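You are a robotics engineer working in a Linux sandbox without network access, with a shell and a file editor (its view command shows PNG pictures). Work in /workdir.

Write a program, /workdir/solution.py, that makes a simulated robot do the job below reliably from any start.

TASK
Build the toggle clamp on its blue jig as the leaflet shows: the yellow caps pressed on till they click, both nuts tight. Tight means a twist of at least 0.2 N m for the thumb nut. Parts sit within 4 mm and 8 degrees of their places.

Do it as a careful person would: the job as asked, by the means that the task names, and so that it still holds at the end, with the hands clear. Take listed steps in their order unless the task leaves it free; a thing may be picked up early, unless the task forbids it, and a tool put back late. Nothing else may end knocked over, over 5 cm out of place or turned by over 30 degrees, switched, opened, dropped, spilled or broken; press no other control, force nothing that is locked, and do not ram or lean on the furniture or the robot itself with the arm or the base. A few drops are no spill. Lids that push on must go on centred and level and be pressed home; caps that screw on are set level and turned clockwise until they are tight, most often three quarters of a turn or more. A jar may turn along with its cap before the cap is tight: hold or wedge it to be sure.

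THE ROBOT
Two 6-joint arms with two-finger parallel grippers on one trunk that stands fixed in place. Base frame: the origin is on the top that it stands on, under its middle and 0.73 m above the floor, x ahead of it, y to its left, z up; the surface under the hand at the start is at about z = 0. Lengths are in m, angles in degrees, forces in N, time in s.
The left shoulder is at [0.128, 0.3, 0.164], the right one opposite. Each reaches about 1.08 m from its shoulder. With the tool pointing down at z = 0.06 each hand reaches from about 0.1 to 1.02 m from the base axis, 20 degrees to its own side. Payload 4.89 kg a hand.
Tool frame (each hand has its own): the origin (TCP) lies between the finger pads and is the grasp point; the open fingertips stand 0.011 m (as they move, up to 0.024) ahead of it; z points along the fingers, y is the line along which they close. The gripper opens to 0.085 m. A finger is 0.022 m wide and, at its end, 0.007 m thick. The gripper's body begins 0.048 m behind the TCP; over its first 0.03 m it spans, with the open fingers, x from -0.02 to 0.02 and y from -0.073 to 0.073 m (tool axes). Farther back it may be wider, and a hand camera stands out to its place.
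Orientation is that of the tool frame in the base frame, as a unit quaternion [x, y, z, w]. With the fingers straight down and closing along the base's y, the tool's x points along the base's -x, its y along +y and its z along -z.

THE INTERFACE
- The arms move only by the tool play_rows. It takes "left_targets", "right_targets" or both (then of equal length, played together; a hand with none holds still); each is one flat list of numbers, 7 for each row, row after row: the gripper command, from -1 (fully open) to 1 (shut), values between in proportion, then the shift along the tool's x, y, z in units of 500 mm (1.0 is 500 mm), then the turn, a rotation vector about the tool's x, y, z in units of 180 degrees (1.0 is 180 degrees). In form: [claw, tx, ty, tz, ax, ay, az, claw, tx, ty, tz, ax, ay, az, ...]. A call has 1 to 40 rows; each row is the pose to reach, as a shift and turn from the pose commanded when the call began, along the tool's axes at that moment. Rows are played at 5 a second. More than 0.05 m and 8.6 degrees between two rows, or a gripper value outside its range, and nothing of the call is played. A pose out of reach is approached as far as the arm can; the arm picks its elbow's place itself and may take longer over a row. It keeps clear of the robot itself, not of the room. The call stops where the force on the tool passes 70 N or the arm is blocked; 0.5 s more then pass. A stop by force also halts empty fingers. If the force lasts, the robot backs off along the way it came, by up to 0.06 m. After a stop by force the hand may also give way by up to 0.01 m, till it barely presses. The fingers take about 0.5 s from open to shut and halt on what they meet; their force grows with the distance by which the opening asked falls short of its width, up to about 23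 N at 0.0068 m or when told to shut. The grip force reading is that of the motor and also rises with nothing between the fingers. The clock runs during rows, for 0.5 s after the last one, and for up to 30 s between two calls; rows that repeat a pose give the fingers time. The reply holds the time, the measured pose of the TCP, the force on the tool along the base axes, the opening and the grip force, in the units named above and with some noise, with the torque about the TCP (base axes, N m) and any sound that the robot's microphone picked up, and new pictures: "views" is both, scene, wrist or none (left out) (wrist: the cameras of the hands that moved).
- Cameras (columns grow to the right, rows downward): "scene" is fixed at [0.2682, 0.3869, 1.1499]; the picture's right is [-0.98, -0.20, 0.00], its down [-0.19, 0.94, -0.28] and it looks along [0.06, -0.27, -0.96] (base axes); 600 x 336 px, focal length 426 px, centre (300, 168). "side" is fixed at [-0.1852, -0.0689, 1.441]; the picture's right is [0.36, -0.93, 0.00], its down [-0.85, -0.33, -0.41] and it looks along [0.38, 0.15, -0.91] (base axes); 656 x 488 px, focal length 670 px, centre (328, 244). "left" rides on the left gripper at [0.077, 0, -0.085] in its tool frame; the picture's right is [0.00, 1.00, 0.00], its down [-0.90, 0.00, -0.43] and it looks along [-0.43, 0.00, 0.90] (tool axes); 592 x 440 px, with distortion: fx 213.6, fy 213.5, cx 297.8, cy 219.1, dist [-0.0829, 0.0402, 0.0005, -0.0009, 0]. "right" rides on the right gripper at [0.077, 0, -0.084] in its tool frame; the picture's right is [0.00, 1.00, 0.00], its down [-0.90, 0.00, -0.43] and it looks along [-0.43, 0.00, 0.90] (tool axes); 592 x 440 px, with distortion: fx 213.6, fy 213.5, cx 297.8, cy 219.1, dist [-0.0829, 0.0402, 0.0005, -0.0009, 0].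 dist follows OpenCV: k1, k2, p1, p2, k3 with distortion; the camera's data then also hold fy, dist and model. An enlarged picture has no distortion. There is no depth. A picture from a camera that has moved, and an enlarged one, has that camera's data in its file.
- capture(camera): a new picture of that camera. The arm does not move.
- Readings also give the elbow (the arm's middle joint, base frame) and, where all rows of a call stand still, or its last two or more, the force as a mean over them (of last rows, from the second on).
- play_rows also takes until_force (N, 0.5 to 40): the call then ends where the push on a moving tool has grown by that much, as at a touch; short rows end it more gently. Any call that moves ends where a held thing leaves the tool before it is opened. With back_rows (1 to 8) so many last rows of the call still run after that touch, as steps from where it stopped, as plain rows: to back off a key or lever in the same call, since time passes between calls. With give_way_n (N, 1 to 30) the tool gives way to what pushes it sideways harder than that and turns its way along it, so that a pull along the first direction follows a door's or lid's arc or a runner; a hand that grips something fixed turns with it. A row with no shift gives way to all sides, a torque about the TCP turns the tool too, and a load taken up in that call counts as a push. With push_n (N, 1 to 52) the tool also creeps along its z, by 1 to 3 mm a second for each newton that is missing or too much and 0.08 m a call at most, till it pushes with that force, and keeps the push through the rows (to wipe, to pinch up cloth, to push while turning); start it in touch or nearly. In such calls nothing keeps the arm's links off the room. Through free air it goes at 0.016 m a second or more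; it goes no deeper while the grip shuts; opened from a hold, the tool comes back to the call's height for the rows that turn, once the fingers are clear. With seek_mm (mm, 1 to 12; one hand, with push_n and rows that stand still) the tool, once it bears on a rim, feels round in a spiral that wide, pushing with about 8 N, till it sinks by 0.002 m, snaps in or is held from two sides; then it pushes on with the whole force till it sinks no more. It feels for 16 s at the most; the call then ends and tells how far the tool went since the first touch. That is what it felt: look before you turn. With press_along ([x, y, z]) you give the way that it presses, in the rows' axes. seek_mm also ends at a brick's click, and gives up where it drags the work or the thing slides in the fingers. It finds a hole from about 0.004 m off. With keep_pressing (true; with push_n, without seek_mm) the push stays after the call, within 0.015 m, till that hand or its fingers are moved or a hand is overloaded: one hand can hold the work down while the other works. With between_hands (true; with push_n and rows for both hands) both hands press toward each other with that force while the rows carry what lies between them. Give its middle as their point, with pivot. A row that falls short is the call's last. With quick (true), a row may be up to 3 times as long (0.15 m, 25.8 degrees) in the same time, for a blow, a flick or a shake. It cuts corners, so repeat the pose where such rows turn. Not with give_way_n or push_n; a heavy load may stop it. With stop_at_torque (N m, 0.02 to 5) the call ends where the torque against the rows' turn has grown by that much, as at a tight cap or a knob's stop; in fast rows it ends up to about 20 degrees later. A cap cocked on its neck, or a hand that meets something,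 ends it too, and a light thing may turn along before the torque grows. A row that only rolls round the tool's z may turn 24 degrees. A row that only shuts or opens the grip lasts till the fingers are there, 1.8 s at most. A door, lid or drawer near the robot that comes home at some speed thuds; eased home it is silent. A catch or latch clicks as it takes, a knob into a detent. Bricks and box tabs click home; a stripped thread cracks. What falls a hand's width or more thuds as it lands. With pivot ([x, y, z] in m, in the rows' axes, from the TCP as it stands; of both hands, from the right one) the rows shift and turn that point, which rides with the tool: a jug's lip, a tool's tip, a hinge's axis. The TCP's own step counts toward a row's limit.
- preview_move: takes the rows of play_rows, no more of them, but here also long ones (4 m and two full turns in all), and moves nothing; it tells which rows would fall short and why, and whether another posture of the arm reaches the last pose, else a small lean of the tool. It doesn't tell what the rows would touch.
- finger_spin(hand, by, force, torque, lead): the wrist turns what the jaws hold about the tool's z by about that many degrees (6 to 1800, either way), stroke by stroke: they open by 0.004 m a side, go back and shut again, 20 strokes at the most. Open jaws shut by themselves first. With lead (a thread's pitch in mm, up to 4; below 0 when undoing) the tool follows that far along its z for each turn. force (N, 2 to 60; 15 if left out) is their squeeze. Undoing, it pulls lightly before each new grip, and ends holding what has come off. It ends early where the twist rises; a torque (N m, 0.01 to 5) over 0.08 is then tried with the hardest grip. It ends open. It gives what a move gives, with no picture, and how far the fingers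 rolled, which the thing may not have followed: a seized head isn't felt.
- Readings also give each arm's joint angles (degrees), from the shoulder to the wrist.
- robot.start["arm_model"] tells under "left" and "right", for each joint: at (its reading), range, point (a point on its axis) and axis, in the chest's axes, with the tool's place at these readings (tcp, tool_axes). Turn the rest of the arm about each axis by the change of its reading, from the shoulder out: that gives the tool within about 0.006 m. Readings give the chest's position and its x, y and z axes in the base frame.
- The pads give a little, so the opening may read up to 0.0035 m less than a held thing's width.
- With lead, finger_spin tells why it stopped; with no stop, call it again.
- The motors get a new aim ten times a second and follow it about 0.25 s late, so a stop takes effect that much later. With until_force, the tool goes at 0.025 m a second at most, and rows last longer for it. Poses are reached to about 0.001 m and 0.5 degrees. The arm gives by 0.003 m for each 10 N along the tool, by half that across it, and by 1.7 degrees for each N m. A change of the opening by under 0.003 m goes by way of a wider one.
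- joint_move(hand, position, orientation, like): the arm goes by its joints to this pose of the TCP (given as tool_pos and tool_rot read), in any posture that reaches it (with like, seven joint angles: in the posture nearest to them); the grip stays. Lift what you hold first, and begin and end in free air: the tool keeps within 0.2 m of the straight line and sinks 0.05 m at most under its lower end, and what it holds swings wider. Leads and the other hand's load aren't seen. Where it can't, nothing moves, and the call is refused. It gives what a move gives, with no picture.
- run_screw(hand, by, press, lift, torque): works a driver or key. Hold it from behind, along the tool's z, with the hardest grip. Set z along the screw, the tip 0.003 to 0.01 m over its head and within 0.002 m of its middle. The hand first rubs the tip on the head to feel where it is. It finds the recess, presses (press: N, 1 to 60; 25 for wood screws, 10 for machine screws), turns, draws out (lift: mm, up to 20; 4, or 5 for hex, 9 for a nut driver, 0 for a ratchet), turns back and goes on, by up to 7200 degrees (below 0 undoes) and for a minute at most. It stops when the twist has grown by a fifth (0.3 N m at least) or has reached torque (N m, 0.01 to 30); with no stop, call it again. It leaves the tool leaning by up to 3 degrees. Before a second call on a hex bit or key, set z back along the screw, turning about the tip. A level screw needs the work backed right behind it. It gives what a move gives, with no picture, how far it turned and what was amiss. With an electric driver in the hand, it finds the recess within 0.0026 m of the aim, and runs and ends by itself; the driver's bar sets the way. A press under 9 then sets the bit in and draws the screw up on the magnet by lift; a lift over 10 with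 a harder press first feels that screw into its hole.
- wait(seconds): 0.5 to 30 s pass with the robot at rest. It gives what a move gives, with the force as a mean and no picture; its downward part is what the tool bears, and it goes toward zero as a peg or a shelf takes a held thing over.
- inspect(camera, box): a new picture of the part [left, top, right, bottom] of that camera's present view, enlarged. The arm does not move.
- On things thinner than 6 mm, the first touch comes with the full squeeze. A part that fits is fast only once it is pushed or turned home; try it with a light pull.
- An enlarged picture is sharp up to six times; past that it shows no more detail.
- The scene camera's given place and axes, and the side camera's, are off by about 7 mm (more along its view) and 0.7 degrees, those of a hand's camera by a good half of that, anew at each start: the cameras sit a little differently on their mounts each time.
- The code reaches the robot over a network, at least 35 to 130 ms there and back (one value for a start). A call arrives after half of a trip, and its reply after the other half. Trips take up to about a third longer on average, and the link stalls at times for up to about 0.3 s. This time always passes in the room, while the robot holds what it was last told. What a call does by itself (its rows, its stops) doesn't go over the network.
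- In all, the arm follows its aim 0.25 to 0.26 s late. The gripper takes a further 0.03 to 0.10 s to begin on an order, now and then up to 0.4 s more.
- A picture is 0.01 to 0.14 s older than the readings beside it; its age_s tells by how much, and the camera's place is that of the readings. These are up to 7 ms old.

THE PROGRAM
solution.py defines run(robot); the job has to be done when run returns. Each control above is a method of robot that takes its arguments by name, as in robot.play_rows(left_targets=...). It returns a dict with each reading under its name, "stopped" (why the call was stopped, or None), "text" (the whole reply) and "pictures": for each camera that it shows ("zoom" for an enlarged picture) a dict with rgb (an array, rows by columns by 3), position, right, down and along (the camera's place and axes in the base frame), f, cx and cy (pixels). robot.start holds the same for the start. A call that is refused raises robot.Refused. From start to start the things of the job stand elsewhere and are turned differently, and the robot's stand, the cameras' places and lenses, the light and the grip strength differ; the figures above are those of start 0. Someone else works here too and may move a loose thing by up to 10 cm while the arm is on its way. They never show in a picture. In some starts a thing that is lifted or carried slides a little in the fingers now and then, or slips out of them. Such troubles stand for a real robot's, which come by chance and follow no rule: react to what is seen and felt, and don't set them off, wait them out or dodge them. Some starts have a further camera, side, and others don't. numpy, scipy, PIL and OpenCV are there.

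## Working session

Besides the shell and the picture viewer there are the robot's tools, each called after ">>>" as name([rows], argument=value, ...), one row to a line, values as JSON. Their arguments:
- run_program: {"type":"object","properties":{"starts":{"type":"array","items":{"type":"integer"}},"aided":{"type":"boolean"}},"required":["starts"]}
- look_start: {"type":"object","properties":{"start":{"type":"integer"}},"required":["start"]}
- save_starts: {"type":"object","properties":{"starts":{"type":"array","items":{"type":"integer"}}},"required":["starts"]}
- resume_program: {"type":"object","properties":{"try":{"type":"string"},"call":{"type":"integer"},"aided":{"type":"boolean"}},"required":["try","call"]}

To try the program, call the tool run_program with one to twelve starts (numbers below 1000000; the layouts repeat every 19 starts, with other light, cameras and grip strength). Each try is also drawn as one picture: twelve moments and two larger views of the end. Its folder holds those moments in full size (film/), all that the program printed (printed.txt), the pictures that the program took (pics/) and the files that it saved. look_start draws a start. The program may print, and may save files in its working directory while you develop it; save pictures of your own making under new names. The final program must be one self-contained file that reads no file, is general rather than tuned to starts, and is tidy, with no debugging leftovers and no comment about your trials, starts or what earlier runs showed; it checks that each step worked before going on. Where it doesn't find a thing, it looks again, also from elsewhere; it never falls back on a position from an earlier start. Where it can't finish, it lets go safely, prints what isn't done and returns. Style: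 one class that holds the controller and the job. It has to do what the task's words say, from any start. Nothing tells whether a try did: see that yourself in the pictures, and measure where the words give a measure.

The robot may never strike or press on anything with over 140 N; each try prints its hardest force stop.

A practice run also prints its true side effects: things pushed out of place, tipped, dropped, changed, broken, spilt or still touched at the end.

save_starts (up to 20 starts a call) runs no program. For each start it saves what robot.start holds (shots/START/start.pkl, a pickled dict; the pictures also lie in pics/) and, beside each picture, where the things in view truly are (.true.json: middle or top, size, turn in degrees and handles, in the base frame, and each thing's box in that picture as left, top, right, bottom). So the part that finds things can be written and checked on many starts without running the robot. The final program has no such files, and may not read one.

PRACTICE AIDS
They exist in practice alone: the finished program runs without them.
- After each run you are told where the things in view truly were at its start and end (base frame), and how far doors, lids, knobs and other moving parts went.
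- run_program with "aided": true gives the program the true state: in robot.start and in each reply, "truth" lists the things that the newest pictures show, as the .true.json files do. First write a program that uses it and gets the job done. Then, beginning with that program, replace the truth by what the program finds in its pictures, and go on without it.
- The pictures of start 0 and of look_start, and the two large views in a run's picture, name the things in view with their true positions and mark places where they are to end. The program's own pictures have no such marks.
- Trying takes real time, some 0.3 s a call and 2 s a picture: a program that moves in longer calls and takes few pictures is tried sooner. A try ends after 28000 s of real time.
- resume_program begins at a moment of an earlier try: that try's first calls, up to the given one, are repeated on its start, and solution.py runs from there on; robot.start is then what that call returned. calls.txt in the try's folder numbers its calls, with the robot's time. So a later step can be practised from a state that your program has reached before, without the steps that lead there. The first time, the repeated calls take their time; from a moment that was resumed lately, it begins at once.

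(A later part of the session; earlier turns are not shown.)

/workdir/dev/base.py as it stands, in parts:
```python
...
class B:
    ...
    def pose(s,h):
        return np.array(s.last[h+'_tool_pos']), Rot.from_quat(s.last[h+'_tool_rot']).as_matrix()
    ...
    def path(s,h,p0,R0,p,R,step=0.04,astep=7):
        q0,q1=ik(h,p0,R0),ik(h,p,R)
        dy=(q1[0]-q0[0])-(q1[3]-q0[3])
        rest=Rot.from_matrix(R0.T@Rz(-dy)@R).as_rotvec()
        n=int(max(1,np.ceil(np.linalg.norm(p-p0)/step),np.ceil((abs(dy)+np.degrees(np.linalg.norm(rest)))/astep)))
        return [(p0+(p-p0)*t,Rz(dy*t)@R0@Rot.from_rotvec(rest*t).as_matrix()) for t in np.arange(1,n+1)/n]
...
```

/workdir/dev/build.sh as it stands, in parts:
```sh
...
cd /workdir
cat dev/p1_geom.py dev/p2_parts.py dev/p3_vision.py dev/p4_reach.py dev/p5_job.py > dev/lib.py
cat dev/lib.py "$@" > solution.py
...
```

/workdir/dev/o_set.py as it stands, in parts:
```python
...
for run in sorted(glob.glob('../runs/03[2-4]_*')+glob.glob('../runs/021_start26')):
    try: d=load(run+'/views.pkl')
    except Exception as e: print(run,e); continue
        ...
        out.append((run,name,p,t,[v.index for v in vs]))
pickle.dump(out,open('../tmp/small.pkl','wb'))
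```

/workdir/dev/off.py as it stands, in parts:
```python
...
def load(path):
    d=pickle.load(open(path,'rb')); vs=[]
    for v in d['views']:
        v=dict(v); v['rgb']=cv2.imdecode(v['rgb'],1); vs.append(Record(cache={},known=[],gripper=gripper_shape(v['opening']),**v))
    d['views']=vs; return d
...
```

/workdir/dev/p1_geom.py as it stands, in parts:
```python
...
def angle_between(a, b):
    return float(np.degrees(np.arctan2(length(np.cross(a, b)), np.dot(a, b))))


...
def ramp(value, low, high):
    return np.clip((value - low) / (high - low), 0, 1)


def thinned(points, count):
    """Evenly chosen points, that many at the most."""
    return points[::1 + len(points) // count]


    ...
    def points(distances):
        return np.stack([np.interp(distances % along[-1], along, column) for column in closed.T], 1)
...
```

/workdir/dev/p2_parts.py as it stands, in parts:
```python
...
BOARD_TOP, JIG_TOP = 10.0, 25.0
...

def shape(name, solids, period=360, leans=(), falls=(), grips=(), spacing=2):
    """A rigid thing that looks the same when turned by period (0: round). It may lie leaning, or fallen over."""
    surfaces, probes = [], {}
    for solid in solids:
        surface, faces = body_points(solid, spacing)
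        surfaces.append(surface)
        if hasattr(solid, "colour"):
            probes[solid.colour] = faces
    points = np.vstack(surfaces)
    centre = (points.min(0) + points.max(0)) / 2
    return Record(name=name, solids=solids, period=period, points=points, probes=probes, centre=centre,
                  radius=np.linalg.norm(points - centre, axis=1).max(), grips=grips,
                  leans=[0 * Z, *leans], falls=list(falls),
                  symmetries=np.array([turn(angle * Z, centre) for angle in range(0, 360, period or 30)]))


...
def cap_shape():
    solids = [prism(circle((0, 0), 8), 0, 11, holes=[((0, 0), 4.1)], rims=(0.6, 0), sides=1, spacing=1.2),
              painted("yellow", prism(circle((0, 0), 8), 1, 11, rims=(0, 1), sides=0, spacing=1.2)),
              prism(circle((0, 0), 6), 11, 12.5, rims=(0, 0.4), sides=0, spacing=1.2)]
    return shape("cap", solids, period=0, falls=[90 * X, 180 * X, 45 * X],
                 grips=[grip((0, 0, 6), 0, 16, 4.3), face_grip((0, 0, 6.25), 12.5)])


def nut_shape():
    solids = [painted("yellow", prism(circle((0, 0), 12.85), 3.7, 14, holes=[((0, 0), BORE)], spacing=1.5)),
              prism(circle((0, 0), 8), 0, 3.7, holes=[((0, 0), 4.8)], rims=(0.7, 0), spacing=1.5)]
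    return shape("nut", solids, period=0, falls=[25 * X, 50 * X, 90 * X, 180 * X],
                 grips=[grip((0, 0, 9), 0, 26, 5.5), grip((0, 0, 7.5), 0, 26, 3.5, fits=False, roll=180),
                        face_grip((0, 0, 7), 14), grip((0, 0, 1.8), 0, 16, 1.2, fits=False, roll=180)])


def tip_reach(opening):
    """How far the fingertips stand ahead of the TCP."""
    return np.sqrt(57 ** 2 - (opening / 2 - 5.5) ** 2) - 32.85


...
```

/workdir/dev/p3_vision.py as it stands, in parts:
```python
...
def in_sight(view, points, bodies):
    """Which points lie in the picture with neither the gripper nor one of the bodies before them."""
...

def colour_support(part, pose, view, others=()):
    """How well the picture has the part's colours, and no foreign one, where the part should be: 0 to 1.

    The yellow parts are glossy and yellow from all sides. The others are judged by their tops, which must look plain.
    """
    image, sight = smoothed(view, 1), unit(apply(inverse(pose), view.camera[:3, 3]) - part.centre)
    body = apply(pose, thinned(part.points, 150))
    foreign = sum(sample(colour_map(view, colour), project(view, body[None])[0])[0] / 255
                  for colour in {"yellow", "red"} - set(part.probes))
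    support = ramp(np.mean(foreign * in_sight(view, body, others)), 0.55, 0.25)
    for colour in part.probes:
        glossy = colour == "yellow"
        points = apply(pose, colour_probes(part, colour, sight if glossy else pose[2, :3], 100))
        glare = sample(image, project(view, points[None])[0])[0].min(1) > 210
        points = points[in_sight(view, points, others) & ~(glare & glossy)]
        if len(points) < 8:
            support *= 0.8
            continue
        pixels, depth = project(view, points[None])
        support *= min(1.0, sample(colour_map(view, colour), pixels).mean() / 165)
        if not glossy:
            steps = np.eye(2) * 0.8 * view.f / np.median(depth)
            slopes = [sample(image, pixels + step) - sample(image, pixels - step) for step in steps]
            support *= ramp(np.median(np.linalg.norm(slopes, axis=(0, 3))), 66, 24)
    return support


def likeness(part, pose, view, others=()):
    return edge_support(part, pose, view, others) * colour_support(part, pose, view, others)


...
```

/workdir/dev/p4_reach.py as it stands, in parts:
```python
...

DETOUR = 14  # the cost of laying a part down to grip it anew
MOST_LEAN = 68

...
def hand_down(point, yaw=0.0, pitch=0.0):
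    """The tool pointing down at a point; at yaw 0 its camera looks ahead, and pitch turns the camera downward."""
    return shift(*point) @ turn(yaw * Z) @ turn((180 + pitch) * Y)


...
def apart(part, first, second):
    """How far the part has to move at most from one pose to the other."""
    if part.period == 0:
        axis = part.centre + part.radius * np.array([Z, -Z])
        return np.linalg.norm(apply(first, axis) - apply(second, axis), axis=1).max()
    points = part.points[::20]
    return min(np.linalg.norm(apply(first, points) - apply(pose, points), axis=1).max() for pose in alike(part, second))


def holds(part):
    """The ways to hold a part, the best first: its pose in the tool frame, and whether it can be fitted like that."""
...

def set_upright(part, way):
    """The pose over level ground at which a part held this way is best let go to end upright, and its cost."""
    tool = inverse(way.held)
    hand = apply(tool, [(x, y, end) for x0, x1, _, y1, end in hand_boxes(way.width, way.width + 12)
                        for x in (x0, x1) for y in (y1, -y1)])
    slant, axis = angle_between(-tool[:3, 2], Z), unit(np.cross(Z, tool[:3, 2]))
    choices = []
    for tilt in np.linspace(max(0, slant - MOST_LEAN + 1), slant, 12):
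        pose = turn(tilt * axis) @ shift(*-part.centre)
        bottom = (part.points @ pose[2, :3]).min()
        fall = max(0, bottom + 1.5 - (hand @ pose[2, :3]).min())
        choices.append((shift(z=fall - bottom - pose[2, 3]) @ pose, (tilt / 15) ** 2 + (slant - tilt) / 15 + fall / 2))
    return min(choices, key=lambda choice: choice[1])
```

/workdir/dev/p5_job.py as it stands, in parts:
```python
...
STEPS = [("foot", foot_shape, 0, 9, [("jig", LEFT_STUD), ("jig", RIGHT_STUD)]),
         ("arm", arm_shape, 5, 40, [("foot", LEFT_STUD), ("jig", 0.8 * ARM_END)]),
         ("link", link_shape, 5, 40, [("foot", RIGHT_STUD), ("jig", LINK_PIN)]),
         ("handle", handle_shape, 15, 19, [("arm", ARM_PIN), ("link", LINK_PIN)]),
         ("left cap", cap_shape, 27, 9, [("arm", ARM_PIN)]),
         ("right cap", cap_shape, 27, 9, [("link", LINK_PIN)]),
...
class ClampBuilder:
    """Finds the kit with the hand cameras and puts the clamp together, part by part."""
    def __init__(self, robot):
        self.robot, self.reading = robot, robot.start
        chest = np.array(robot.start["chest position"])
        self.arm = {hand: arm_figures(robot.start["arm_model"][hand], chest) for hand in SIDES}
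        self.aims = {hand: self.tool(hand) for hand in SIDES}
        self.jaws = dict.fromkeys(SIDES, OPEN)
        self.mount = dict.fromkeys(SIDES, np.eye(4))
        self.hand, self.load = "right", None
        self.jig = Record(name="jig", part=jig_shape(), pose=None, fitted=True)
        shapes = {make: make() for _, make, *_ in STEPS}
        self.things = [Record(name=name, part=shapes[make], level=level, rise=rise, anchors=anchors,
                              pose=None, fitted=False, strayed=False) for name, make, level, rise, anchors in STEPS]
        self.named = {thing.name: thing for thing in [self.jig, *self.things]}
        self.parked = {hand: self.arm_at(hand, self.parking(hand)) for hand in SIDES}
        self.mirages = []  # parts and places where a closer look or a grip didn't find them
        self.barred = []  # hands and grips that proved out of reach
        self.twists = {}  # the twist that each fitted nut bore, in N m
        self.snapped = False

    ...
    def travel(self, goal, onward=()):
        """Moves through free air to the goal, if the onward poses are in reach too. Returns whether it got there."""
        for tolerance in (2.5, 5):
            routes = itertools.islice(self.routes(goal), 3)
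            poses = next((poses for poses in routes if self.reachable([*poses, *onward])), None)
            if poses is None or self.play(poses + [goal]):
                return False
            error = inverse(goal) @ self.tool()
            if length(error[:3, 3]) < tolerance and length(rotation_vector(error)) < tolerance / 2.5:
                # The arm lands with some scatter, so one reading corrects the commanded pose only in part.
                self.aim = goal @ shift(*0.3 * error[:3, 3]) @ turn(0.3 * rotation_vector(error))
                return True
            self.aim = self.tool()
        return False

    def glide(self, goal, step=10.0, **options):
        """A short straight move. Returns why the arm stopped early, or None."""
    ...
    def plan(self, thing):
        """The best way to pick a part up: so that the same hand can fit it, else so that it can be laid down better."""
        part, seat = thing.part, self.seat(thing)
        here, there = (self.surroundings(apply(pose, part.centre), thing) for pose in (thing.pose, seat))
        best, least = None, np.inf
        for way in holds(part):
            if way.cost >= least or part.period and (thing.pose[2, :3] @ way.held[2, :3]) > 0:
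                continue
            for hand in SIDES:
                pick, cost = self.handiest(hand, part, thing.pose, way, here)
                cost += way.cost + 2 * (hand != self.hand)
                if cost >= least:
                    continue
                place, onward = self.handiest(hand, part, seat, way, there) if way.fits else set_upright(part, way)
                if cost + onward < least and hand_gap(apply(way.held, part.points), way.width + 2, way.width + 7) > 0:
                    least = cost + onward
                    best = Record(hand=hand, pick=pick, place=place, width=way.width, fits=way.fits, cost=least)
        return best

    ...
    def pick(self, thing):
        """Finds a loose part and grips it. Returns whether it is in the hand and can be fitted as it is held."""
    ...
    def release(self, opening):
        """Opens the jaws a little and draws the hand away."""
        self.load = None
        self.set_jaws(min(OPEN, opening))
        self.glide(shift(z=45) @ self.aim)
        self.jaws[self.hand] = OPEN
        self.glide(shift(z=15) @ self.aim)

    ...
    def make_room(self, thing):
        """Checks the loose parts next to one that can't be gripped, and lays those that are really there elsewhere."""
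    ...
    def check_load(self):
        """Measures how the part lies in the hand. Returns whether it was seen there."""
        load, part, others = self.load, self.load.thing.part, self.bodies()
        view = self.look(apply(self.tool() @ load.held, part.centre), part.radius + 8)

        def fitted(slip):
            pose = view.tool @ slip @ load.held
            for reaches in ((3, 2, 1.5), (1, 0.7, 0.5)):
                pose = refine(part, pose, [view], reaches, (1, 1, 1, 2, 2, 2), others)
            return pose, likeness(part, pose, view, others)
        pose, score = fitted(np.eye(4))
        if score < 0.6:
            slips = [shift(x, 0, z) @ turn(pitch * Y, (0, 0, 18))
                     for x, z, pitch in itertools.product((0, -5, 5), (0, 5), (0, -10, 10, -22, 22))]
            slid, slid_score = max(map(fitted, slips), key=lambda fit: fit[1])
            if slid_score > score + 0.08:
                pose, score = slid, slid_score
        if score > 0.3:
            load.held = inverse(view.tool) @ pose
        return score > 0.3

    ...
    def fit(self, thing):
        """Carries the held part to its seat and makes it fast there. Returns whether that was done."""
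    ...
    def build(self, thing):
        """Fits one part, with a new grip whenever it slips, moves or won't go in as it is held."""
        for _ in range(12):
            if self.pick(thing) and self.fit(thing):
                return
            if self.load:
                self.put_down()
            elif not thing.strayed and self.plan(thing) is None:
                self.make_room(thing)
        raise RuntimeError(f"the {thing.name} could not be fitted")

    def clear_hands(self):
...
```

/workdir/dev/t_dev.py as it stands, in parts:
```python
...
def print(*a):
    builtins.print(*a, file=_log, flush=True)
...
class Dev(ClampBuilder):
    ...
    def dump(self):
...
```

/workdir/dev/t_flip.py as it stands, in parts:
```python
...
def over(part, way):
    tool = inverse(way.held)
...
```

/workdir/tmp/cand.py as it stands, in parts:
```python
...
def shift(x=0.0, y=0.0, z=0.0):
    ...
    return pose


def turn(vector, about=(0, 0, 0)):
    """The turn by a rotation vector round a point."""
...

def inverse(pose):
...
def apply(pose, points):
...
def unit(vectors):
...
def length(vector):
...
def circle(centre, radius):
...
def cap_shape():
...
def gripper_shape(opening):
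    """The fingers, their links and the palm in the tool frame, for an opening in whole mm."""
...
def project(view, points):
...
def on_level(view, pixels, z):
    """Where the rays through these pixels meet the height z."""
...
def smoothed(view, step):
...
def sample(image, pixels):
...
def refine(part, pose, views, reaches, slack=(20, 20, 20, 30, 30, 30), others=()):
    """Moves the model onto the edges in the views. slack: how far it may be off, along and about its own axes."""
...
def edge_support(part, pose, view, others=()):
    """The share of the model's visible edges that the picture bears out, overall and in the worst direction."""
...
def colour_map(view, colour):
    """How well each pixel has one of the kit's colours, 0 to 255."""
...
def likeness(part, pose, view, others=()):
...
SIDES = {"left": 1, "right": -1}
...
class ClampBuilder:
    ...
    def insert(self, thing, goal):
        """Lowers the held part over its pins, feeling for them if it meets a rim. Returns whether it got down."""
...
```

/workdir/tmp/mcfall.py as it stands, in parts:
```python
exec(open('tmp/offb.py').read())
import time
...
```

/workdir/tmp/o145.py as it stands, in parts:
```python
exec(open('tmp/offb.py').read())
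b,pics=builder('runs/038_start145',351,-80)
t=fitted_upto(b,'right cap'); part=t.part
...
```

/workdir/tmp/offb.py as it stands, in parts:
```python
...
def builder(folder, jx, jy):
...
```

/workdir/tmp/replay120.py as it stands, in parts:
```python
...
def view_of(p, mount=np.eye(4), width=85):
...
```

```bash
cd /workdir && cat > tmp/capset.py <<'EOF'
import sys; sys.path.insert(0,'dev')
import off
exec(open('tmp/offb.py').read())
cv2.setNumThreads(1)
cap=cap_shape(); items=[]
def flipped(p): return p@turn(180*X,(0,0,5.5))
def slim(v): return Record(rgb=v.rgb,f=v.f,centre=v.centre,camera=v.camera,tool=v.tool,opening=getattr(v,'opening',85))
for run in sorted(glob.glob('runs/02[2345]_start*/views.pkl')+glob.glob('runs/037_start12*/views.pkl')):
    for v in off.load(run)['views']:
        for n,p in v.fits[-1:]:
            if 'cap' in n and p[2,2]>0.98 and edge_support(cap,p,v)>0.7: items.append(('closed',run[5:17]+f' {v.tag}{v.index}',slim(v),p))
S=pickle.load(open('tmp/small.pkl','rb'))
for r,name,p,tl,ids in S:
    if name=='cap':
        d=off.load(r[3:]+'/views.pkl')
        for i in ids:
            items.append(('closed',r[8:]+f' t{tl} {i}',slim(d['views'][i]),p)); items.append(('open',r[8:]+f' t{tl} {i}',slim(d['views'][i]),flipped(p)))
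b,pics=builder('runs/038_start145',351,-80)
for n in (213,216,250,253,289,294,297,333,336,339,357,363,370,373,391,394,397,415,421,425):
    best=None
    for h in SIDES:
        v=view_of(pics[n],b.mount[h]); m=colour_map(v,'yellow')>128
        nlab,lab,st,cen=cv2.connectedComponentsWithStats(m.astype(np.uint8))
        k=min((i for i in range(1,nlab) if st[i,4]>1500),key=lambda i:length(cen[i]-(296,220)))
        p=shift(*on_level(v,[cen[k]],16)[0])@turn(180*X)@shift(*-cap.centre)
        p=refine(cap,p,[v],(2,2,1.5,1,.7,.5),(5,5,2,2,2,2)); l=likeness(cap,p,v)
        if best is None or l>best[0]: best=(l,v,p)
    items.append(('open',f'145 {n}',slim(best[1]),refine(cap,flipped(best[2]),[best[1]],(1.5,1,.7,.5),(5,5,2,2,2,2))))
pickle.dump(items,open('tmp/capset.pkl','wb')); print(len(items))
EOF
time OMP_NUM_THREADS=1 python tmp/capset.py
cat > tmp/capstat.py <<'EOF'
exec(open('tmp/offb.py').read())
cap=cap_shape(); R={'closed':[],'open':[]}
for kind,tag,v,p in pickle.load(open('tmp/capset.pkl','rb')):
    v.cache={}; v.known=[]; v.gripper=gripper_shape(v.opening)
    sight=unit(apply(inverse(p),v.camera[:3,3])-cap.centre)
    if sight[2]<0.25: continue
    row=[]
    for r in (4.1,4.5):
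        pixels,depth=project(v,apply(p,np.c_[circle((0,0),r),np.full(40,11)])[None]); image=smoothed(v,1)
        steps=np.eye(2)*0.8*v.f/np.median(depth)
        s=np.linalg.norm([sample(image,pixels+st)-sample(image,pixels-st) for st in steps],axis=(0,3))
        row+= [np.median(s),np.percentile(s,30)]
    R[kind].append((*np.round(row).astype(int).tolist(),round(float(sight[2]),2),tag))
for k,rev in (('closed',True),('open',False)):
    a=np.array([r[:4] for r in R[k]]); print(k,len(a),np.percentile(a,[0,5,50,95,100],axis=0).T.round().tolist())
    for r in sorted(R[k],reverse=rev)[:12]: print('  ',r)
EOF
python tmp/capstat.py; wc -l tmp/mcf1.txt; grep NONE tmp/mcf1.txt
```

```text
246
closed 184 [[2.0, 2.0, 4.0, 16.0, 27.0], [1.0, 2.0, 3.0, 10.0, 16.0], [2.0, 3.0, 5.0, 19.0, 29.0], [2.0, 2.0, 4.0, 11.0, 17.0]]
   (27, 6, 23, 7, 0.44, '032_start83 t90 37')
   (26, 9, 24, 9, 0.45, '033_start86 t88 30')
   (22, 9, 29, 13, 0.8, '024_start68/ check_load44')
   (20, 16, 20, 17, 0.79, '022_start48/ check_load47')
   (19, 12, 21, 14, 0.8, '024_start69/ check_load44')
   (18, 11, 19, 13, 0.81, '022_start39/ check_load33')
   (18, 10, 18, 10, 0.82, '022_start38/ check_load40')
   (17, 9, 18, 10, 0.82, '023_start40/ check_load39')
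   (16, 11, 19, 11, 0.79, '022_start52/ check_load40')
   (16, 9, 19, 10, 0.81, '023_start55/ check_load34')
   (16, 5, 20, 7, 0.46, '033_start86 t90 55')
   (15, 13, 19, 14, 0.79, '037_start120 check_load34')
open 26 [[37.0, 54.0, 116.0, 146.0, 156.0], [18.0, 48.0, 100.0, 137.0, 140.0], [40.0, 55.0, 112.0, 152.0, 165.0], [23.0, 33.0, 94.0, 137.0, 154.0]]
   (37, 18, 40, 23, 0.33, '033_start90 t88 41')
   (47, 43, 48, 40, 0.28, '033_start90 t88 58')
   (73, 64, 76, 31, 0.89, '145 216')
   (77, 72, 89, 65, 0.89, '145 253')
   (85, 71, 89, 44, 0.93, '145 357')
   (90, 85, 101, 60, 0.92, '145 333')
   (91, 79, 102, 87, 0.89, '145 421')
   (92, 80, 101, 54, 0.92, '145 289')
   (93, 87, 95, 82, 0.99, '032_start83 t180 53')
   (98, 90, 108, 98, 0.9, '145 297')
   (109, 91, 116, 91, 0.93, '032_start83 t180 61')
   (113, 107, 132, 115, 0.92, '145 250')
29 tmp/mcf1.txt
strap [265.3 225.8  22.3] y-155 t136 [-0.   -0.69 -0.72] ground 10.0 10.0 NONE 1s
real	0m12.336s
user	0m10.172s
sys	0m0.725s
```

```bash
cd /workdir && python - <<'EOF'
def edit(p,*pairs):
    s=open(p).read()
    for a,b in pairs:
        assert s.count(a)==1,(s.count(a),a)
        s=s.replace(a,b)
    open(p,'w').write(s)
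edit('dev/p2_parts.py',
('''def shape(name, solids, period=360, leans=(), falls=(), grips=(), spacing=2):
    """A rigid thing that looks the same when turned by period (0: round). It may lie leaning, or fallen over."""
''','''def shape(name, solids, period=360, leans=(), falls=(), grips=(), spacing=2, blank=np.zeros((0, 3))):
    """A rigid thing that looks the same when turned by period (0: round). It may lie leaning, or fallen over.

    blank: points where its top is plain, and where its underside would show an edge.
    """
'''),
('''max(), grips=grips,
''','''max(), grips=grips, blank=blank,
'''),
('''    return shape("cap", solids, period=0, falls=[90 * X, 180 * X, 45 * X],
''','''    return shape("cap", solids, period=0, falls=[90 * X, 180 * X, 45 * X],
                 blank=[(*point, 11) for point in circle((0, 0), 4.1)],
'''))
edit('dev/p3_vision.py',
('''def colour_support(part, pose, view, others=()):
''','''def plainness(view, points):
    """1 where the picture is even at most of these points, down to 0 where they lie on edges."""
    image, (pixels, depth) = smoothed(view, 1), project(view, points[None])
    steps = np.eye(2) * 0.8 * view.f / np.median(depth)
    slopes = [sample(image, pixels + step) - sample(image, pixels - step) for step in steps]
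    return ramp(np.median(np.linalg.norm(slopes, axis=(0, 3))), 66, 24)


def colour_support(part, pose, view, others=()):
'''),
('''        pixels, depth = project(view, points[None])
        support *= min(1.0, sample(colour_map(view, colour), pixels).mean() / 165)
        if not glossy:
            steps = np.eye(2) * 0.8 * view.f / np.median(depth)
            slopes = [sample(image, pixels + step) - sample(image, pixels - step) for step in steps]
            support *= ramp(np.median(np.linalg.norm(slopes, axis=(0, 3))), 66, 24)
    return support
''','''        support *= min(1.0, sample(colour_map(view, colour), project(view, points[None])[0]).mean() / 165)
        if not glossy:
            support *= plainness(view, points)
    return support


def top_support(part, pose, view, others=()):
    """Low where a close view shows the part's underside in place of its top, else 1."""
    sight, blank = apply(inverse(pose), view.camera[:3, 3]) - part.centre, apply(pose, part.blank)
    if unit(sight)[2] < 0.25 or view.f < 2.5 * length(sight):
        return 1.0
    blank = blank[in_sight(view, blank, others)]
    return 0.5 + 0.5 * plainness(view, blank) if len(blank) >= 8 else 1.0
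'''),
('''    return edge_support(part, pose, view, others) * colour_support(part, pose, view, others)
''','''    return np.prod([support(part, pose, view, others) for support in (edge_support, colour_support, top_support)])
'''))
edit('dev/p5_job.py',
('''            slid, slid_score = max(map(fitted, slips), key=lambda fit: fit[1])
''','''            if part.period == 0:
                slips.append(turn(180 * Y, apply(load.held, part.centre)))
            slid, slid_score = max(map(fitted, slips), key=lambda fit: fit[1])
'''))
EOF
cat dev/p1_geom.py dev/p2_parts.py dev/p3_vision.py dev/p4_reach.py dev/p5_job.py > tmp/cand2.py
cat > tmp/nutflip.py <<'EOF'
import sys; sys.path.insert(0,'dev')
import off
exec(open('tmp/offb.py').read())
nut=nut_shape(); cap=cap_shape()
for r,name,p,tl,ids in pickle.load(open('tmp/small.pkl','rb')):
    if tl<60: continue
    part=nut if name=='nut' else cap
    try: d=off.load(r[3:]+'/views.pkl')
    except Exception: continue
    line=f'{r[8:]} {name} t{tl}:'
    for i in ids[:5]:
        v=d['views'][i]; q=refine(part,p@turn(180*X,(0,0,8.85 if name=='nut' else 5.5)),[v],(2,1.5,1,.7,.5),(5,5,5,5,5,5))
        line+=f' {v.tag[0]}{i} px{v.f/length(v.camera[:3,3]-p[:3,3]):.1f} {likeness(part,p,v):.2f}/{likeness(part,q,v):.2f}'
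    print(line)
EOF
SOL=tmp/cand2.py OMP_NUM_THREADS=1 python tmp/nutflip.py;  wc -l tmp/mcf1.txt; grep NONE tmp/mcf1.txt
```

```text
021_start26 nut t90: l86 px1.0 0.62/0.68 e87 px4.0 0.69/0.42 e88 px4.0 0.70/0.46 p89 px6.9 0.82/0.56 p90 px6.8 0.80/0.55
021_start26 nut t180: l92 px1.0 0.68/0.61 e93 px4.1 0.62/0.53 e94 px4.2 0.66/0.59 p95 px7.1 0.63/0.73 l96 px1.1 0.59/0.56
032_start83 nut t180: e18 px4.1 0.63/0.57 e19 px4.2 0.66/0.54 p20 px7.1 0.78/0.64
032_start83 nut t90: e22 px4.1 0.66/0.44 e23 px4.0 0.67/0.53 p24 px6.7 0.83/0.50 l25 px1.1 0.49/0.34 e26 px4.0 0.73/0.66
032_start83 cap t90: e35 px4.6 0.82/0.62 p36 px7.0 0.75/0.79 p37 px6.8 0.84/0.68
032_start83 cap t180: e52 px4.7 0.77/0.40 l53 px1.1 0.72/0.73 e60 px4.6 0.77/0.40 e61 px4.7 0.81/0.40
032_start86 nut t180: e18 px4.2 0.63/0.57 p19 px7.4 0.81/0.67 p20 px7.3 0.74/0.63
032_start86 nut t90: e22 px4.2 0.66/0.56 p23 px7.1 0.81/0.57
032_start86 nut t90: e36 px4.3 0.62/0.54 p37 px7.0 0.78/0.55
032_start90 nut t90: e34 px4.1 0.64/0.48 e35 px4.0 0.83/0.54 l36 px1.1 0.58/0.46 e37 px4.0 0.65/0.57 e38 px4.1 0.72/0.55
033_start83 nut t180: e18 px4.1 0.62/0.55 e19 px4.2 0.64/0.52 p20 px7.2 0.76/0.66
033_start83 nut t90: e22 px4.2 0.51/0.48 e23 px4.0 0.75/0.48 p24 px6.9 0.85/0.52
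033_start83 cap t88: e32 px4.5 0.79/0.60 p33 px6.8 0.86/0.71
033_start83 nut t90: e41 px4.2 0.69/0.45 e42 px4.1 0.73/0.45 p43 px7.4 0.71/0.54
033_start83 nut t180: e45 px4.2 0.54/0.54 e46 px4.2 0.66/0.58 p47 px7.3 0.76/0.65
033_start83 nut t90: e49 px4.2 0.74/0.49 p50 px6.9 0.79/0.51
033_start83 cap t88: e58 px4.5 0.70/0.54 p59 px7.0 0.81/0.69
033_start85 nut t180: e18 px4.2 0.64/0.56 e19 px4.4 0.68/0.59 p20 px7.4 0.79/0.64
033_start85 nut t90: e22 px4.3 0.75/0.64 p23 px7.0 0.77/0.51
033_start85 cap t90: e31 px4.6 0.82/0.56 p32 px7.3 0.81/0.79
033_start85 nut t90: e40 px4.3 0.64/0.53 e41 px4.1 0.81/0.49 p42 px7.0 0.75/0.51
033_start85 cap t88: e49 px4.8 0.65/0.71 p50 px7.0 0.86/0.71
033_start86 nut t90: e18 px4.4 0.72/0.46 e19 px4.2 0.67/0.45 p20 px7.6 0.74/0.64
033_start86 cap t88: e28 px4.7 0.82/0.82 p29 px7.1 0.90/0.73 p30 px7.0 0.88/0.70
033_start86 nut t90: e38 px4.2 0.65/0.49 e39 px4.1 0.78/0.57 p40 px7.0 0.80/0.50
033_start86 cap t90: e53 px4.6 0.81/0.78 p54 px7.0 0.85/0.69 p55 px7.1 0.88/0.69
033_start90 nut t180: e25 px4.1 0.63/0.58 e26 px4.2 0.66/0.60 p27 px7.3 0.76/0.58 p28 px7.1 0.79/0.65
033_start90 nut t90: e30 px4.1 0.65/0.50 e31 px4.0 0.72/0.56 p32 px6.9 0.84/0.53
033_start90 cap t88: e41 px4.5 0.75/0.67 e42 px4.4 0.87/0.65 p43 px6.8 0.91/0.75
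033_start90 nut t90: e48 px4.1 0.70/0.62 p49 px6.8 0.85/0.57 p50 px7.0 0.71/0.59
033_start90 cap t88: e58 px4.5 0.80/0.60 p59 px6.7 0.92/0.74
66 tmp/mcf1.txt
strap [265.3 225.8  22.3] y-155 t136 [-0.   -0.69 -0.72] ground 10.0 10.0 NONE 1s
left cap [239.8 -44.7  18. ] y50 t90 [-0.88 -0.47  0.  ] ground 10.0 10.0 NONE 2s
strap [212.1 -14.3  17.8] y-83 t39 [ 0.09 -0.62  0.78] ground 0.0 10.0 NONE 1s
```

```bash
cd /workdir && wc -l tmp/mcf1.txt; grep NONE tmp/mcf1.txt; python - <<'EOF'
def edit(p,*pairs):
    s=open(p).read()
    for a,b in pairs:
        assert s.count(a)==1,(s.count(a),a)
        s=s.replace(a,b)
    open(p,'w').write(s)
edit('dev/p4_reach.py',
('''def set_upright(part, way):
''','''def rough_holds(part, pose):
    """Ways to pinch a part from above however it lies, for when none of its proper grips has room."""
    points, ways = apply(pose, part.points), []
    spots = [points.mean(0), *thinned(points, int(part.radius / 5))]
    for spot, yaw, pitch, depth in itertools.product(spots, range(0, 360, 15), (0, 25, -25, -50), (12, 9, 5)):
        tool = hand_down(spot, yaw, pitch)
        x, y, z = apply(inverse(tool), points).T
        tip = z[np.abs(x) < 11].min() + depth
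        between = y[(np.abs(x) < 12) & (z < tip + 1)]
        width = np.ptp(between)
        if 4 < width < 60:
            held = shift(0, -between.min() - width / 2, tip_reach(width) - tip) @ inverse(tool) @ pose
            cost = LAST_RESORT + width + 3 * (12 - depth) + length(spot - spots[0]) / 3
            ways.append(Record(held=held, width=width, fits=False, cost=cost))
    return sorted(ways, key=lambda way: way.cost)


def set_upright(part, way):
'''),
('''DETOUR = 14  # the cost of laying a part down to grip it anew
''','''DETOUR, LAST_RESORT = 14, 120  # the costs of laying a part down to grip it anew, and of a rough pinch
'''),
('''        choices.append((shift(z=fall - bottom - pose[2, 3]) @ pose, (tilt / 15) ** 2 + (slant - tilt) / 15 + fall / 2))
''','''        cost = (tilt / 15) ** 2 + (slant - tilt) / 15 + fall * (0.5 + 2 * ramp(tilt, 45, 75))
        choices.append((shift(z=fall - bottom - pose[2, 3]) @ pose, cost))
'''))
edit('dev/p5_job.py',
('''            if part.period == 0:
                slips.append(''','''            if len(part.blank):
                slips.append('''),
('''                              pose=None, fitted=False, strayed=False) for name, make, level, rise, anchors in STEPS]
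''','''                              pose=None, fitted=False, strayed=False, cornered=False)
                       for name, make, level, rise, anchors in STEPS]
'''),
('''        for way in holds(part):
            if way.cost >= least or''','''        for way in holds(part) + (rough_holds(part, thing.pose) if thing.cornered else []):
            if way.cost >= least or'''),
('''                self.make_room(thing)
''','''                self.make_room(thing)
                thing.cornered = True
'''),
('''                return True
        self.release(plan.width + spare)
''','''                return True
        if not plan.fits:
            self.barred.append((plan.hand, plan.pick))
        self.release(plan.width + spare)
'''),
('''# hands and grips that proved out of reach''','''# hands and grips that proved out of reach or didn't hold'''),
('''        for _ in range(12):
            if self.pick(thing)''','''        for _ in range(16):
            if self.pick(thing)'''))
EOF
cat dev/p1_geom.py dev/p2_parts.py dev/p3_vision.py dev/p4_reach.py dev/p5_job.py > tmp/cand2.py
cat > tmp/canon.py <<'EOF'
exec(open('tmp/offb.py').read())
import time
start=pickle.load(open('shots/0/start.pkl','rb')); b=ClampBuilder(Record(start=start)); b.jig.pose=shift(313,-50,JIG_TOP)@turn(-90*Z)
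for name in ('left cap','left nut','strap','handle','link','arm','foot'):
    t=b.named[name]
    for f in t.part.falls:
        if length(f)<60: continue
        p=shift(300,-300,0)@turn(40*Z)@turn(f)@shift(*-t.part.centre); t.pose=shift(z=10-apply(p,t.part.points)[:,2].min())@p
        t0=time.time(); plan=b.plan(t)
        print(name,np.round(f).tolist(),plan and f"c{plan.cost:.0f} w{plan.width} lean {angle_between(plan.pick[:3,2],-Z):.0f} tilt {angle_between(plan.place[:3,2],Z):.0f} fall {apply(plan.place,t.part.points)[:,2].min():.0f} at {apply(inverse(plan.pick)@t.pose,t.part.centre).round()}",f'{time.time()-t0:.0f}s')
    t.pose=None
EOF
export OMP_NUM_THREADS=1; SOL=tmp/final_038.py python tmp/canon.py > tmp/c_old.txt & SOL=tmp/cand2.py python tmp/canon.py > tmp/c_new.txt; wait; paste -d'|' tmp/c_old.txt <(sed 's/^[^]]*\] //' tmp/c_new.txt)
```

```text
121 tmp/mcf1.txt
strap [265.3 225.8  22.3] y-155 t136 [-0.   -0.69 -0.72] ground 10.0 10.0 NONE 1s
left cap [239.8 -44.7  18. ] y50 t90 [-0.88 -0.47  0.  ] ground 10.0 10.0 NONE 2s
strap [212.1 -14.3  17.8] y-83 t39 [ 0.09 -0.62  0.78] ground 0.0 10.0 NONE 1s
strap [467.3 120.7  22.4] y-154 t133 [-0.   -0.73 -0.68] ground 10.0 10.0 NONE 1s
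left cap [90.0, 0.0, 0.0] c24 w16 lean 15 tilt 32 fall 3 at [-0. -0. 20.] 1s|c24 w16 lean 15 tilt 32 fall 3 at [-0. -0. 20.] 2s
left cap [180.0, 0.0, 0.0] c65 w16 lean 45 tilt 80 fall 9 at [ 7.  0. 22.] 2s|c77 w16 lean 30 tilt 95 fall 3 at [ 0. -0. 24.] 1s
left nut [90.0, 0.0, 0.0] c22 w26 lean 45 tilt 16 fall 1 at [ 1. -0. 20.] 2s|c22 w26 lean 45 tilt 16 fall 1 at [ 1. -0. 20.] 3s
left nut [180.0, 0.0, 0.0] c64 w26 lean 45 tilt 80 fall 4 at [ 7. -0. 22.] 3s|c70 w26 lean 45 tilt 92 fall 2 at [-7. -0. 22.] 3s
strap [180.0, 0.0, 0.0] c57 w19 lean 45 tilt 80 fall -0 at [-5.  0. 22.] 1s|c57 w19 lean 45 tilt 80 fall -0 at [-5.  0. 22.] 1s
strap [87.0, 0.0, 0.0] c33 w6 lean 3 tilt 47 fall 5 at [ 0.  5. 18.] 1s|c34 w6 lean 30 tilt 41 fall 0 at [-7.  5. 18.] 0s
handle [180.0, 0.0, 0.0] c50 w21.7 lean 45 tilt 68 fall 0 at [24. -9. 50.] 1s|c50 w21.7 lean 45 tilt 68 fall 0 at [24. -9. 50.] 1s
handle [67, 60, 0] c33 w8.8 lean 12 tilt 47 fall 4 at [ 5. -0. 10.] 1s|c34 w8.8 lean 18 tilt 41 fall 2 at [1. 0. 8.] 0s
handle [-72, -52, 0] c30 w8.8 lean 24 tilt 35 fall 1 at [-1. -0. 28.] 0s|c30 w8.8 lean 24 tilt 35 fall 1 at [-1. -0. 28.] 1s
link [-27.0, 86.0, 0.0] c27 w62 lean 15 tilt 32 fall 3 at [-9. -0. 11.] 1s|c27 w62 lean 15 tilt 32 fall 3 at [-9. -0. 11.] 1s
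link [27.0, -86.0, -0.0] c28 w62 lean 15 tilt 26 fall 3 at [ 9. -0. 11.] 1s|c28 w62 lean 15 tilt 26 fall 3 at [ 9. -0. 11.] 1s
link [156, 33, 0] c38 w18 lean 40 tilt 59 fall 0 at [ 9.  0. 23.] 2s|c38 w18 lean 40 tilt 59 fall 0 at [ 9.  0. 23.] 2s
arm [139, -73, 0] c60 w18 lean 41 tilt 83 fall 6 at [-10.  -3.  29.] 2s|c61 w18 lean 41 tilt 83 fall 0 at [10.  3. 29.] 2s
arm [3, -171, 0] c52 w18 lean 24 tilt 83 fall 0 at [ 8. -3. 35.] 2s|c52 w18 lean 24 tilt 83 fall 0 at [ 8. -3. 35.] 3s
arm [-98, 43, 0] c31 w12 lean 29 tilt 35 fall 1 at [ 3.  9. 25.] 1s|c31 w12 lean 29 tilt 35 fall 1 at [ 3.  9. 25.] 1s
arm [82, -39, 0] c24 w7.8 lean 46 tilt 8 fall -0 at [-11. -55.  41.] 1s|c24 w7.8 lean 46 tilt 8 fall -0 at [-11. -55.  41.] 1s
foot [90.0, 0.0, 0.0] c24 w7.8 lean 30 tilt 5 fall 0 at [ 3. 37. 36.] 2s|c24 w7.8 lean 30 tilt 5 fall 0 at [ 3. 37. 36.] 2s
foot [157.0, 0.0, 0.0] c38 w7.8 lean 56 tilt 38 fall 0 at [ 12. -25.  45.] 4s|c38 w7.8 lean 56 tilt 38 fall 0 at [ 12. -25.  45.] 4s
foot [-103.0, -0.0, -0.0] c38 w7.8 lean 43 tilt 11 fall 0 at [10. 38. 15.] 2s|c38 w7.8 lean 43 tilt 11 fall 0 at [10. 38. 15.] 2s
foot [0.0, 90.0, 0.0] c22 w6 lean 60 tilt 150 fall -18 at [ 5. 24. 11.] 3s|c22 w6 lean 60 tilt 150 fall -18 at [ 5. 24. 11.] 3s
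foot [-0.0, -90.0, -0.0] c24 w7.8 lean 0 tilt 23 fall 0 at [12. 15. 56.] 4s|c24 w7.8 lean 0 tilt 23 fall 0 at [12. 15. 56.] 3s
```

```bash
cd /workdir; ls; wc -l dev/p*.py solution.py tmp/cand2.py; cat dev/build.sh; cat tmp/mcfall.py
```

```text
dev
pics
runs
shots
solution.py
start0
tmp
tools_montage.py
   204 dev/p1_geom.py
   193 dev/p2_parts.py
   327 dev/p3_vision.py
   179 dev/p4_reach.py
   867 dev/p5_job.py
  1732 solution.py
  1770 tmp/cand2.py
  5272 total
#!/bin/sh
cd /workdir
cat dev/p1_geom.py dev/p2_parts.py dev/p3_vision.py dev/p4_reach.py dev/p5_job.py > dev/lib.py
cat dev/lib.py "$@" > solution.py
python3 -c "import ast;ast.parse(open('/workdir/solution.py').read())"
exec(open('tmp/offb.py').read())
import time
from scipy.optimize import minimize
cv2.setNumThreads(1); rng=np.random.default_rng(int(sys.argv[1]))
start=pickle.load(open('shots/0/start.pkl','rb')); b=ClampBuilder(Record(start=start))
def settle(part,xy):
    pts=thinned(part.points,500); pts=pts-pts.mean(0)
    R=np.eye(4); R[:3,:3]=Rotation.random(random_state=rng.integers(1e9)).as_matrix()
    def h(R):
        q=apply(R,pts)+(*xy,0); return (b.ground(q)-q[:,2]).max()
    best=h(R)
    for step in (4,2,1):
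        for _ in range(60):
            c=[turn(step*flat(w))@R for w in circle((0,0),1)[::2]]; hs=[h(x) for x in c]
            if min(hs)>best-1e-3: break
            R,best=c[int(np.argmin(hs))],min(hs)
    return shift(*xy,best)@R@shift(*-thinned(part.points,500).mean(0))
cases=[]
names=['strap','link','arm','handle','foot','left cap','left nut','strap']
if len(sys.argv)>2: todo=pickle.load(open(sys.argv[2],'rb'))
else:
    def gen():
        for i in range(160):
            jy=rng.choice([-80,-30,20,70]); b.jig.pose=shift(313,jy+30,JIG_TOP)@turn(-90*Z); part=b.named[names[i%8]].part
            while True:
                xy=np.array([rng.uniform(170,540),jy+rng.uniform(-300,300)]); p=settle(part,xy); q=apply(p,part.points[::5]); x,y,_=apply(inverse(b.jig.pose),q).T
                if ((x>-95)&(x<160)&(y>-55)&(y<130)).any() or ((x<LEAFLET_END+10)&(y>LEAFLET_FOOT-10)).any() or np.ptp(q[:,2])>35+part.radius/2: continue
                if min(cdist(q[:,:2],[b.arm[h].base[:2]]).min() for h in SIDES)>80: break
            yield names[i%8],b.jig.pose,p
    todo=gen()
for name,jig,p in todo:
    b.jig.pose=jig
    for t in b.things: t.pose=None; t.fitted=False
    t=fitted_upto(b,name); t.pose=p; t0=time.time(); pl=b.plan(t); q=apply(p,t.part.points[::5]); g=b.ground(q)
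    print(name,pstr(t.part,p),p[2,:3],'ground',g.min(),g.max(),'NONE' if pl is None else f'fits={pl.fits} w{pl.width} {pl.cost:.0f}',f'{time.time()-t0:.0f}s',flush=True)
    if pl is None and len(sys.argv)==2: cases.append((name,jig,p)); pickle.dump(cases,open(f'tmp/noplan{sys.argv[1]}.pkl','wb'))
```

```bash
cd /workdir; diff tmp/final_038.py tmp/cand2.py
```

```text
240,241c240,244
< def shape(name, solids, period=360, leans=(), falls=(), grips=(), spacing=2):
<     """A rigid thing that looks the same when turned by period (0: round). It may lie leaning, or fallen over."""
---
> def shape(name, solids, period=360, leans=(), falls=(), grips=(), spacing=2, blank=np.zeros((0, 3))):
>     """A rigid thing that looks the same when turned by period (0: round). It may lie leaning, or fallen over.
> 
>     blank: points where its top is plain, and where its underside would show an edge.
>     """
251c254
<                   radius=np.linalg.norm(points - centre, axis=1).max(), grips=grips,
---
>                   radius=np.linalg.norm(points - centre, axis=1).max(), grips=grips, blank=blank,
365a369
>                  blank=[(*point, 11) for point in circle((0, 0), 4.1)],
581a586,593
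> def plainness(view, points):
>     """1 where the picture is even at most of these points, down to 0 where they lie on edges."""
>     image, (pixels, depth) = smoothed(view, 1), project(view, points[None])
>     steps = np.eye(2) * 0.8 * view.f / np.median(depth)
>     slopes = [sample(image, pixels + step) - sample(image, pixels - step) for step in steps]
>     return ramp(np.median(np.linalg.norm(slopes, axis=(0, 3))), 66, 24)
> 
> 
600,601c612
<         pixels, depth = project(view, points[None])
<         support *= min(1.0, sample(colour_map(view, colour), pixels).mean() / 165)
---
>         support *= min(1.0, sample(colour_map(view, colour), project(view, points[None])[0]).mean() / 165)
603,605c614
<             steps = np.eye(2) * 0.8 * view.f / np.median(depth)
<             slopes = [sample(image, pixels + step) - sample(image, pixels - step) for step in steps]
<             support *= ramp(np.median(np.linalg.norm(slopes, axis=(0, 3))), 66, 24)
---
>             support *= plainness(view, points)
608a618,626
> def top_support(part, pose, view, others=()):
>     """Low where a close view shows the part's underside in place of its top, else 1."""
>     sight, blank = apply(inverse(pose), view.camera[:3, 3]) - part.centre, apply(pose, part.blank)
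>     if unit(sight)[2] < 0.25 or view.f < 2.5 * length(sight):
>         return 1.0
>     blank = blank[in_sight(view, blank, others)]
>     return 0.5 + 0.5 * plainness(view, blank) if len(blank) >= 8 else 1.0
> 
> 
610c628
<     return edge_support(part, pose, view, others) * colour_support(part, pose, view, others)
---
>     return np.prod([support(part, pose, view, others) for support in (edge_support, colour_support, top_support)])
711c729
< DETOUR = 14  # the cost of laying a part down to grip it anew
---
> DETOUR, LAST_RESORT = 14, 120  # the costs of laying a part down to grip it anew, and of a rough pinch
846c864
<             enumerate(part.grips), (0, 180) if part.period else (0,), range(-180, 180, 15), (0, 7, -7), (0, 2, 3.5)):
---
>             enumerate(part.grips), (0, 180) if part.period else (0,), range(-180, 180, 15), (0, 7, -7), (0, 2, 3.5, 6)):
854a873,889
> def rough_holds(part, pose):
>     """Ways to pinch a part from above however it lies, for when none of its proper grips has room."""
>     points, ways = apply(pose, part.points), []
>     spots = [points.mean(0), *thinned(points, int(part.radius / 5))]
>     for spot, yaw, pitch, depth in itertools.product(spots, range(0, 360, 15), (0, 25, -25, -50), (12, 9, 5)):
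>         tool = hand_down(spot, yaw, pitch)
>         x, y, z = apply(inverse(tool), points).T
>         tip = z[np.abs(x) < 11].min() + depth
>         between = y[(np.abs(x) < 12) & (z < tip + 1)]
>         width = np.ptp(between)
>         if 4 < width < 60:
>             held = shift(0, -between.min() - width / 2, tip_reach(width) - tip) @ inverse(tool) @ pose
>             cost = LAST_RESORT + width + 3 * (12 - depth) + length(spot - spots[0]) / 3
>             ways.append(Record(held=held, width=width, fits=False, cost=cost))
>     return sorted(ways, key=lambda way: way.cost)
> 
> 
866c901,902
<         choices.append((shift(z=fall - bottom - pose[2, 3]) @ pose, (tilt / 15) ** 2 + (slant - tilt) / 15 + fall / 2))
---
>         cost = (tilt / 15) ** 2 + (slant - tilt) / 15 + fall * (0.5 + 2 * ramp(tilt, 45, 75))
>         choices.append((shift(z=fall - bottom - pose[2, 3]) @ pose, cost))
915c951,952
<                               pose=None, fitted=False, strayed=False) for name, make, level, rise, anchors in STEPS]
---
>                               pose=None, fitted=False, strayed=False, cornered=False)
>                        for name, make, level, rise, anchors in STEPS]
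919c956
<         self.barred = []  # hands and grips that proved out of reach
---
>         self.barred = []  # hands and grips that proved out of reach or didn't hold
1401c1438
<         for way in holds(part):
---
>         for way in holds(part) + (rough_holds(part, thing.pose) if thing.cornered else []):
1484a1522,1523
>         if not plan.fits:
>             self.barred.append((plan.hand, plan.pick))
1541a1581,1582
>             if len(part.blank):
>                 slips.append(turn(180 * Y, apply(load.held, part.centre)))
1697c1738
<         for _ in range(12):
---
>         for _ in range(16):
1703a1745
>                 thing.cornered = True
1729,1732d1770
< 
< 
< def run(robot):
<     ClampBuilder(robot).run()
```

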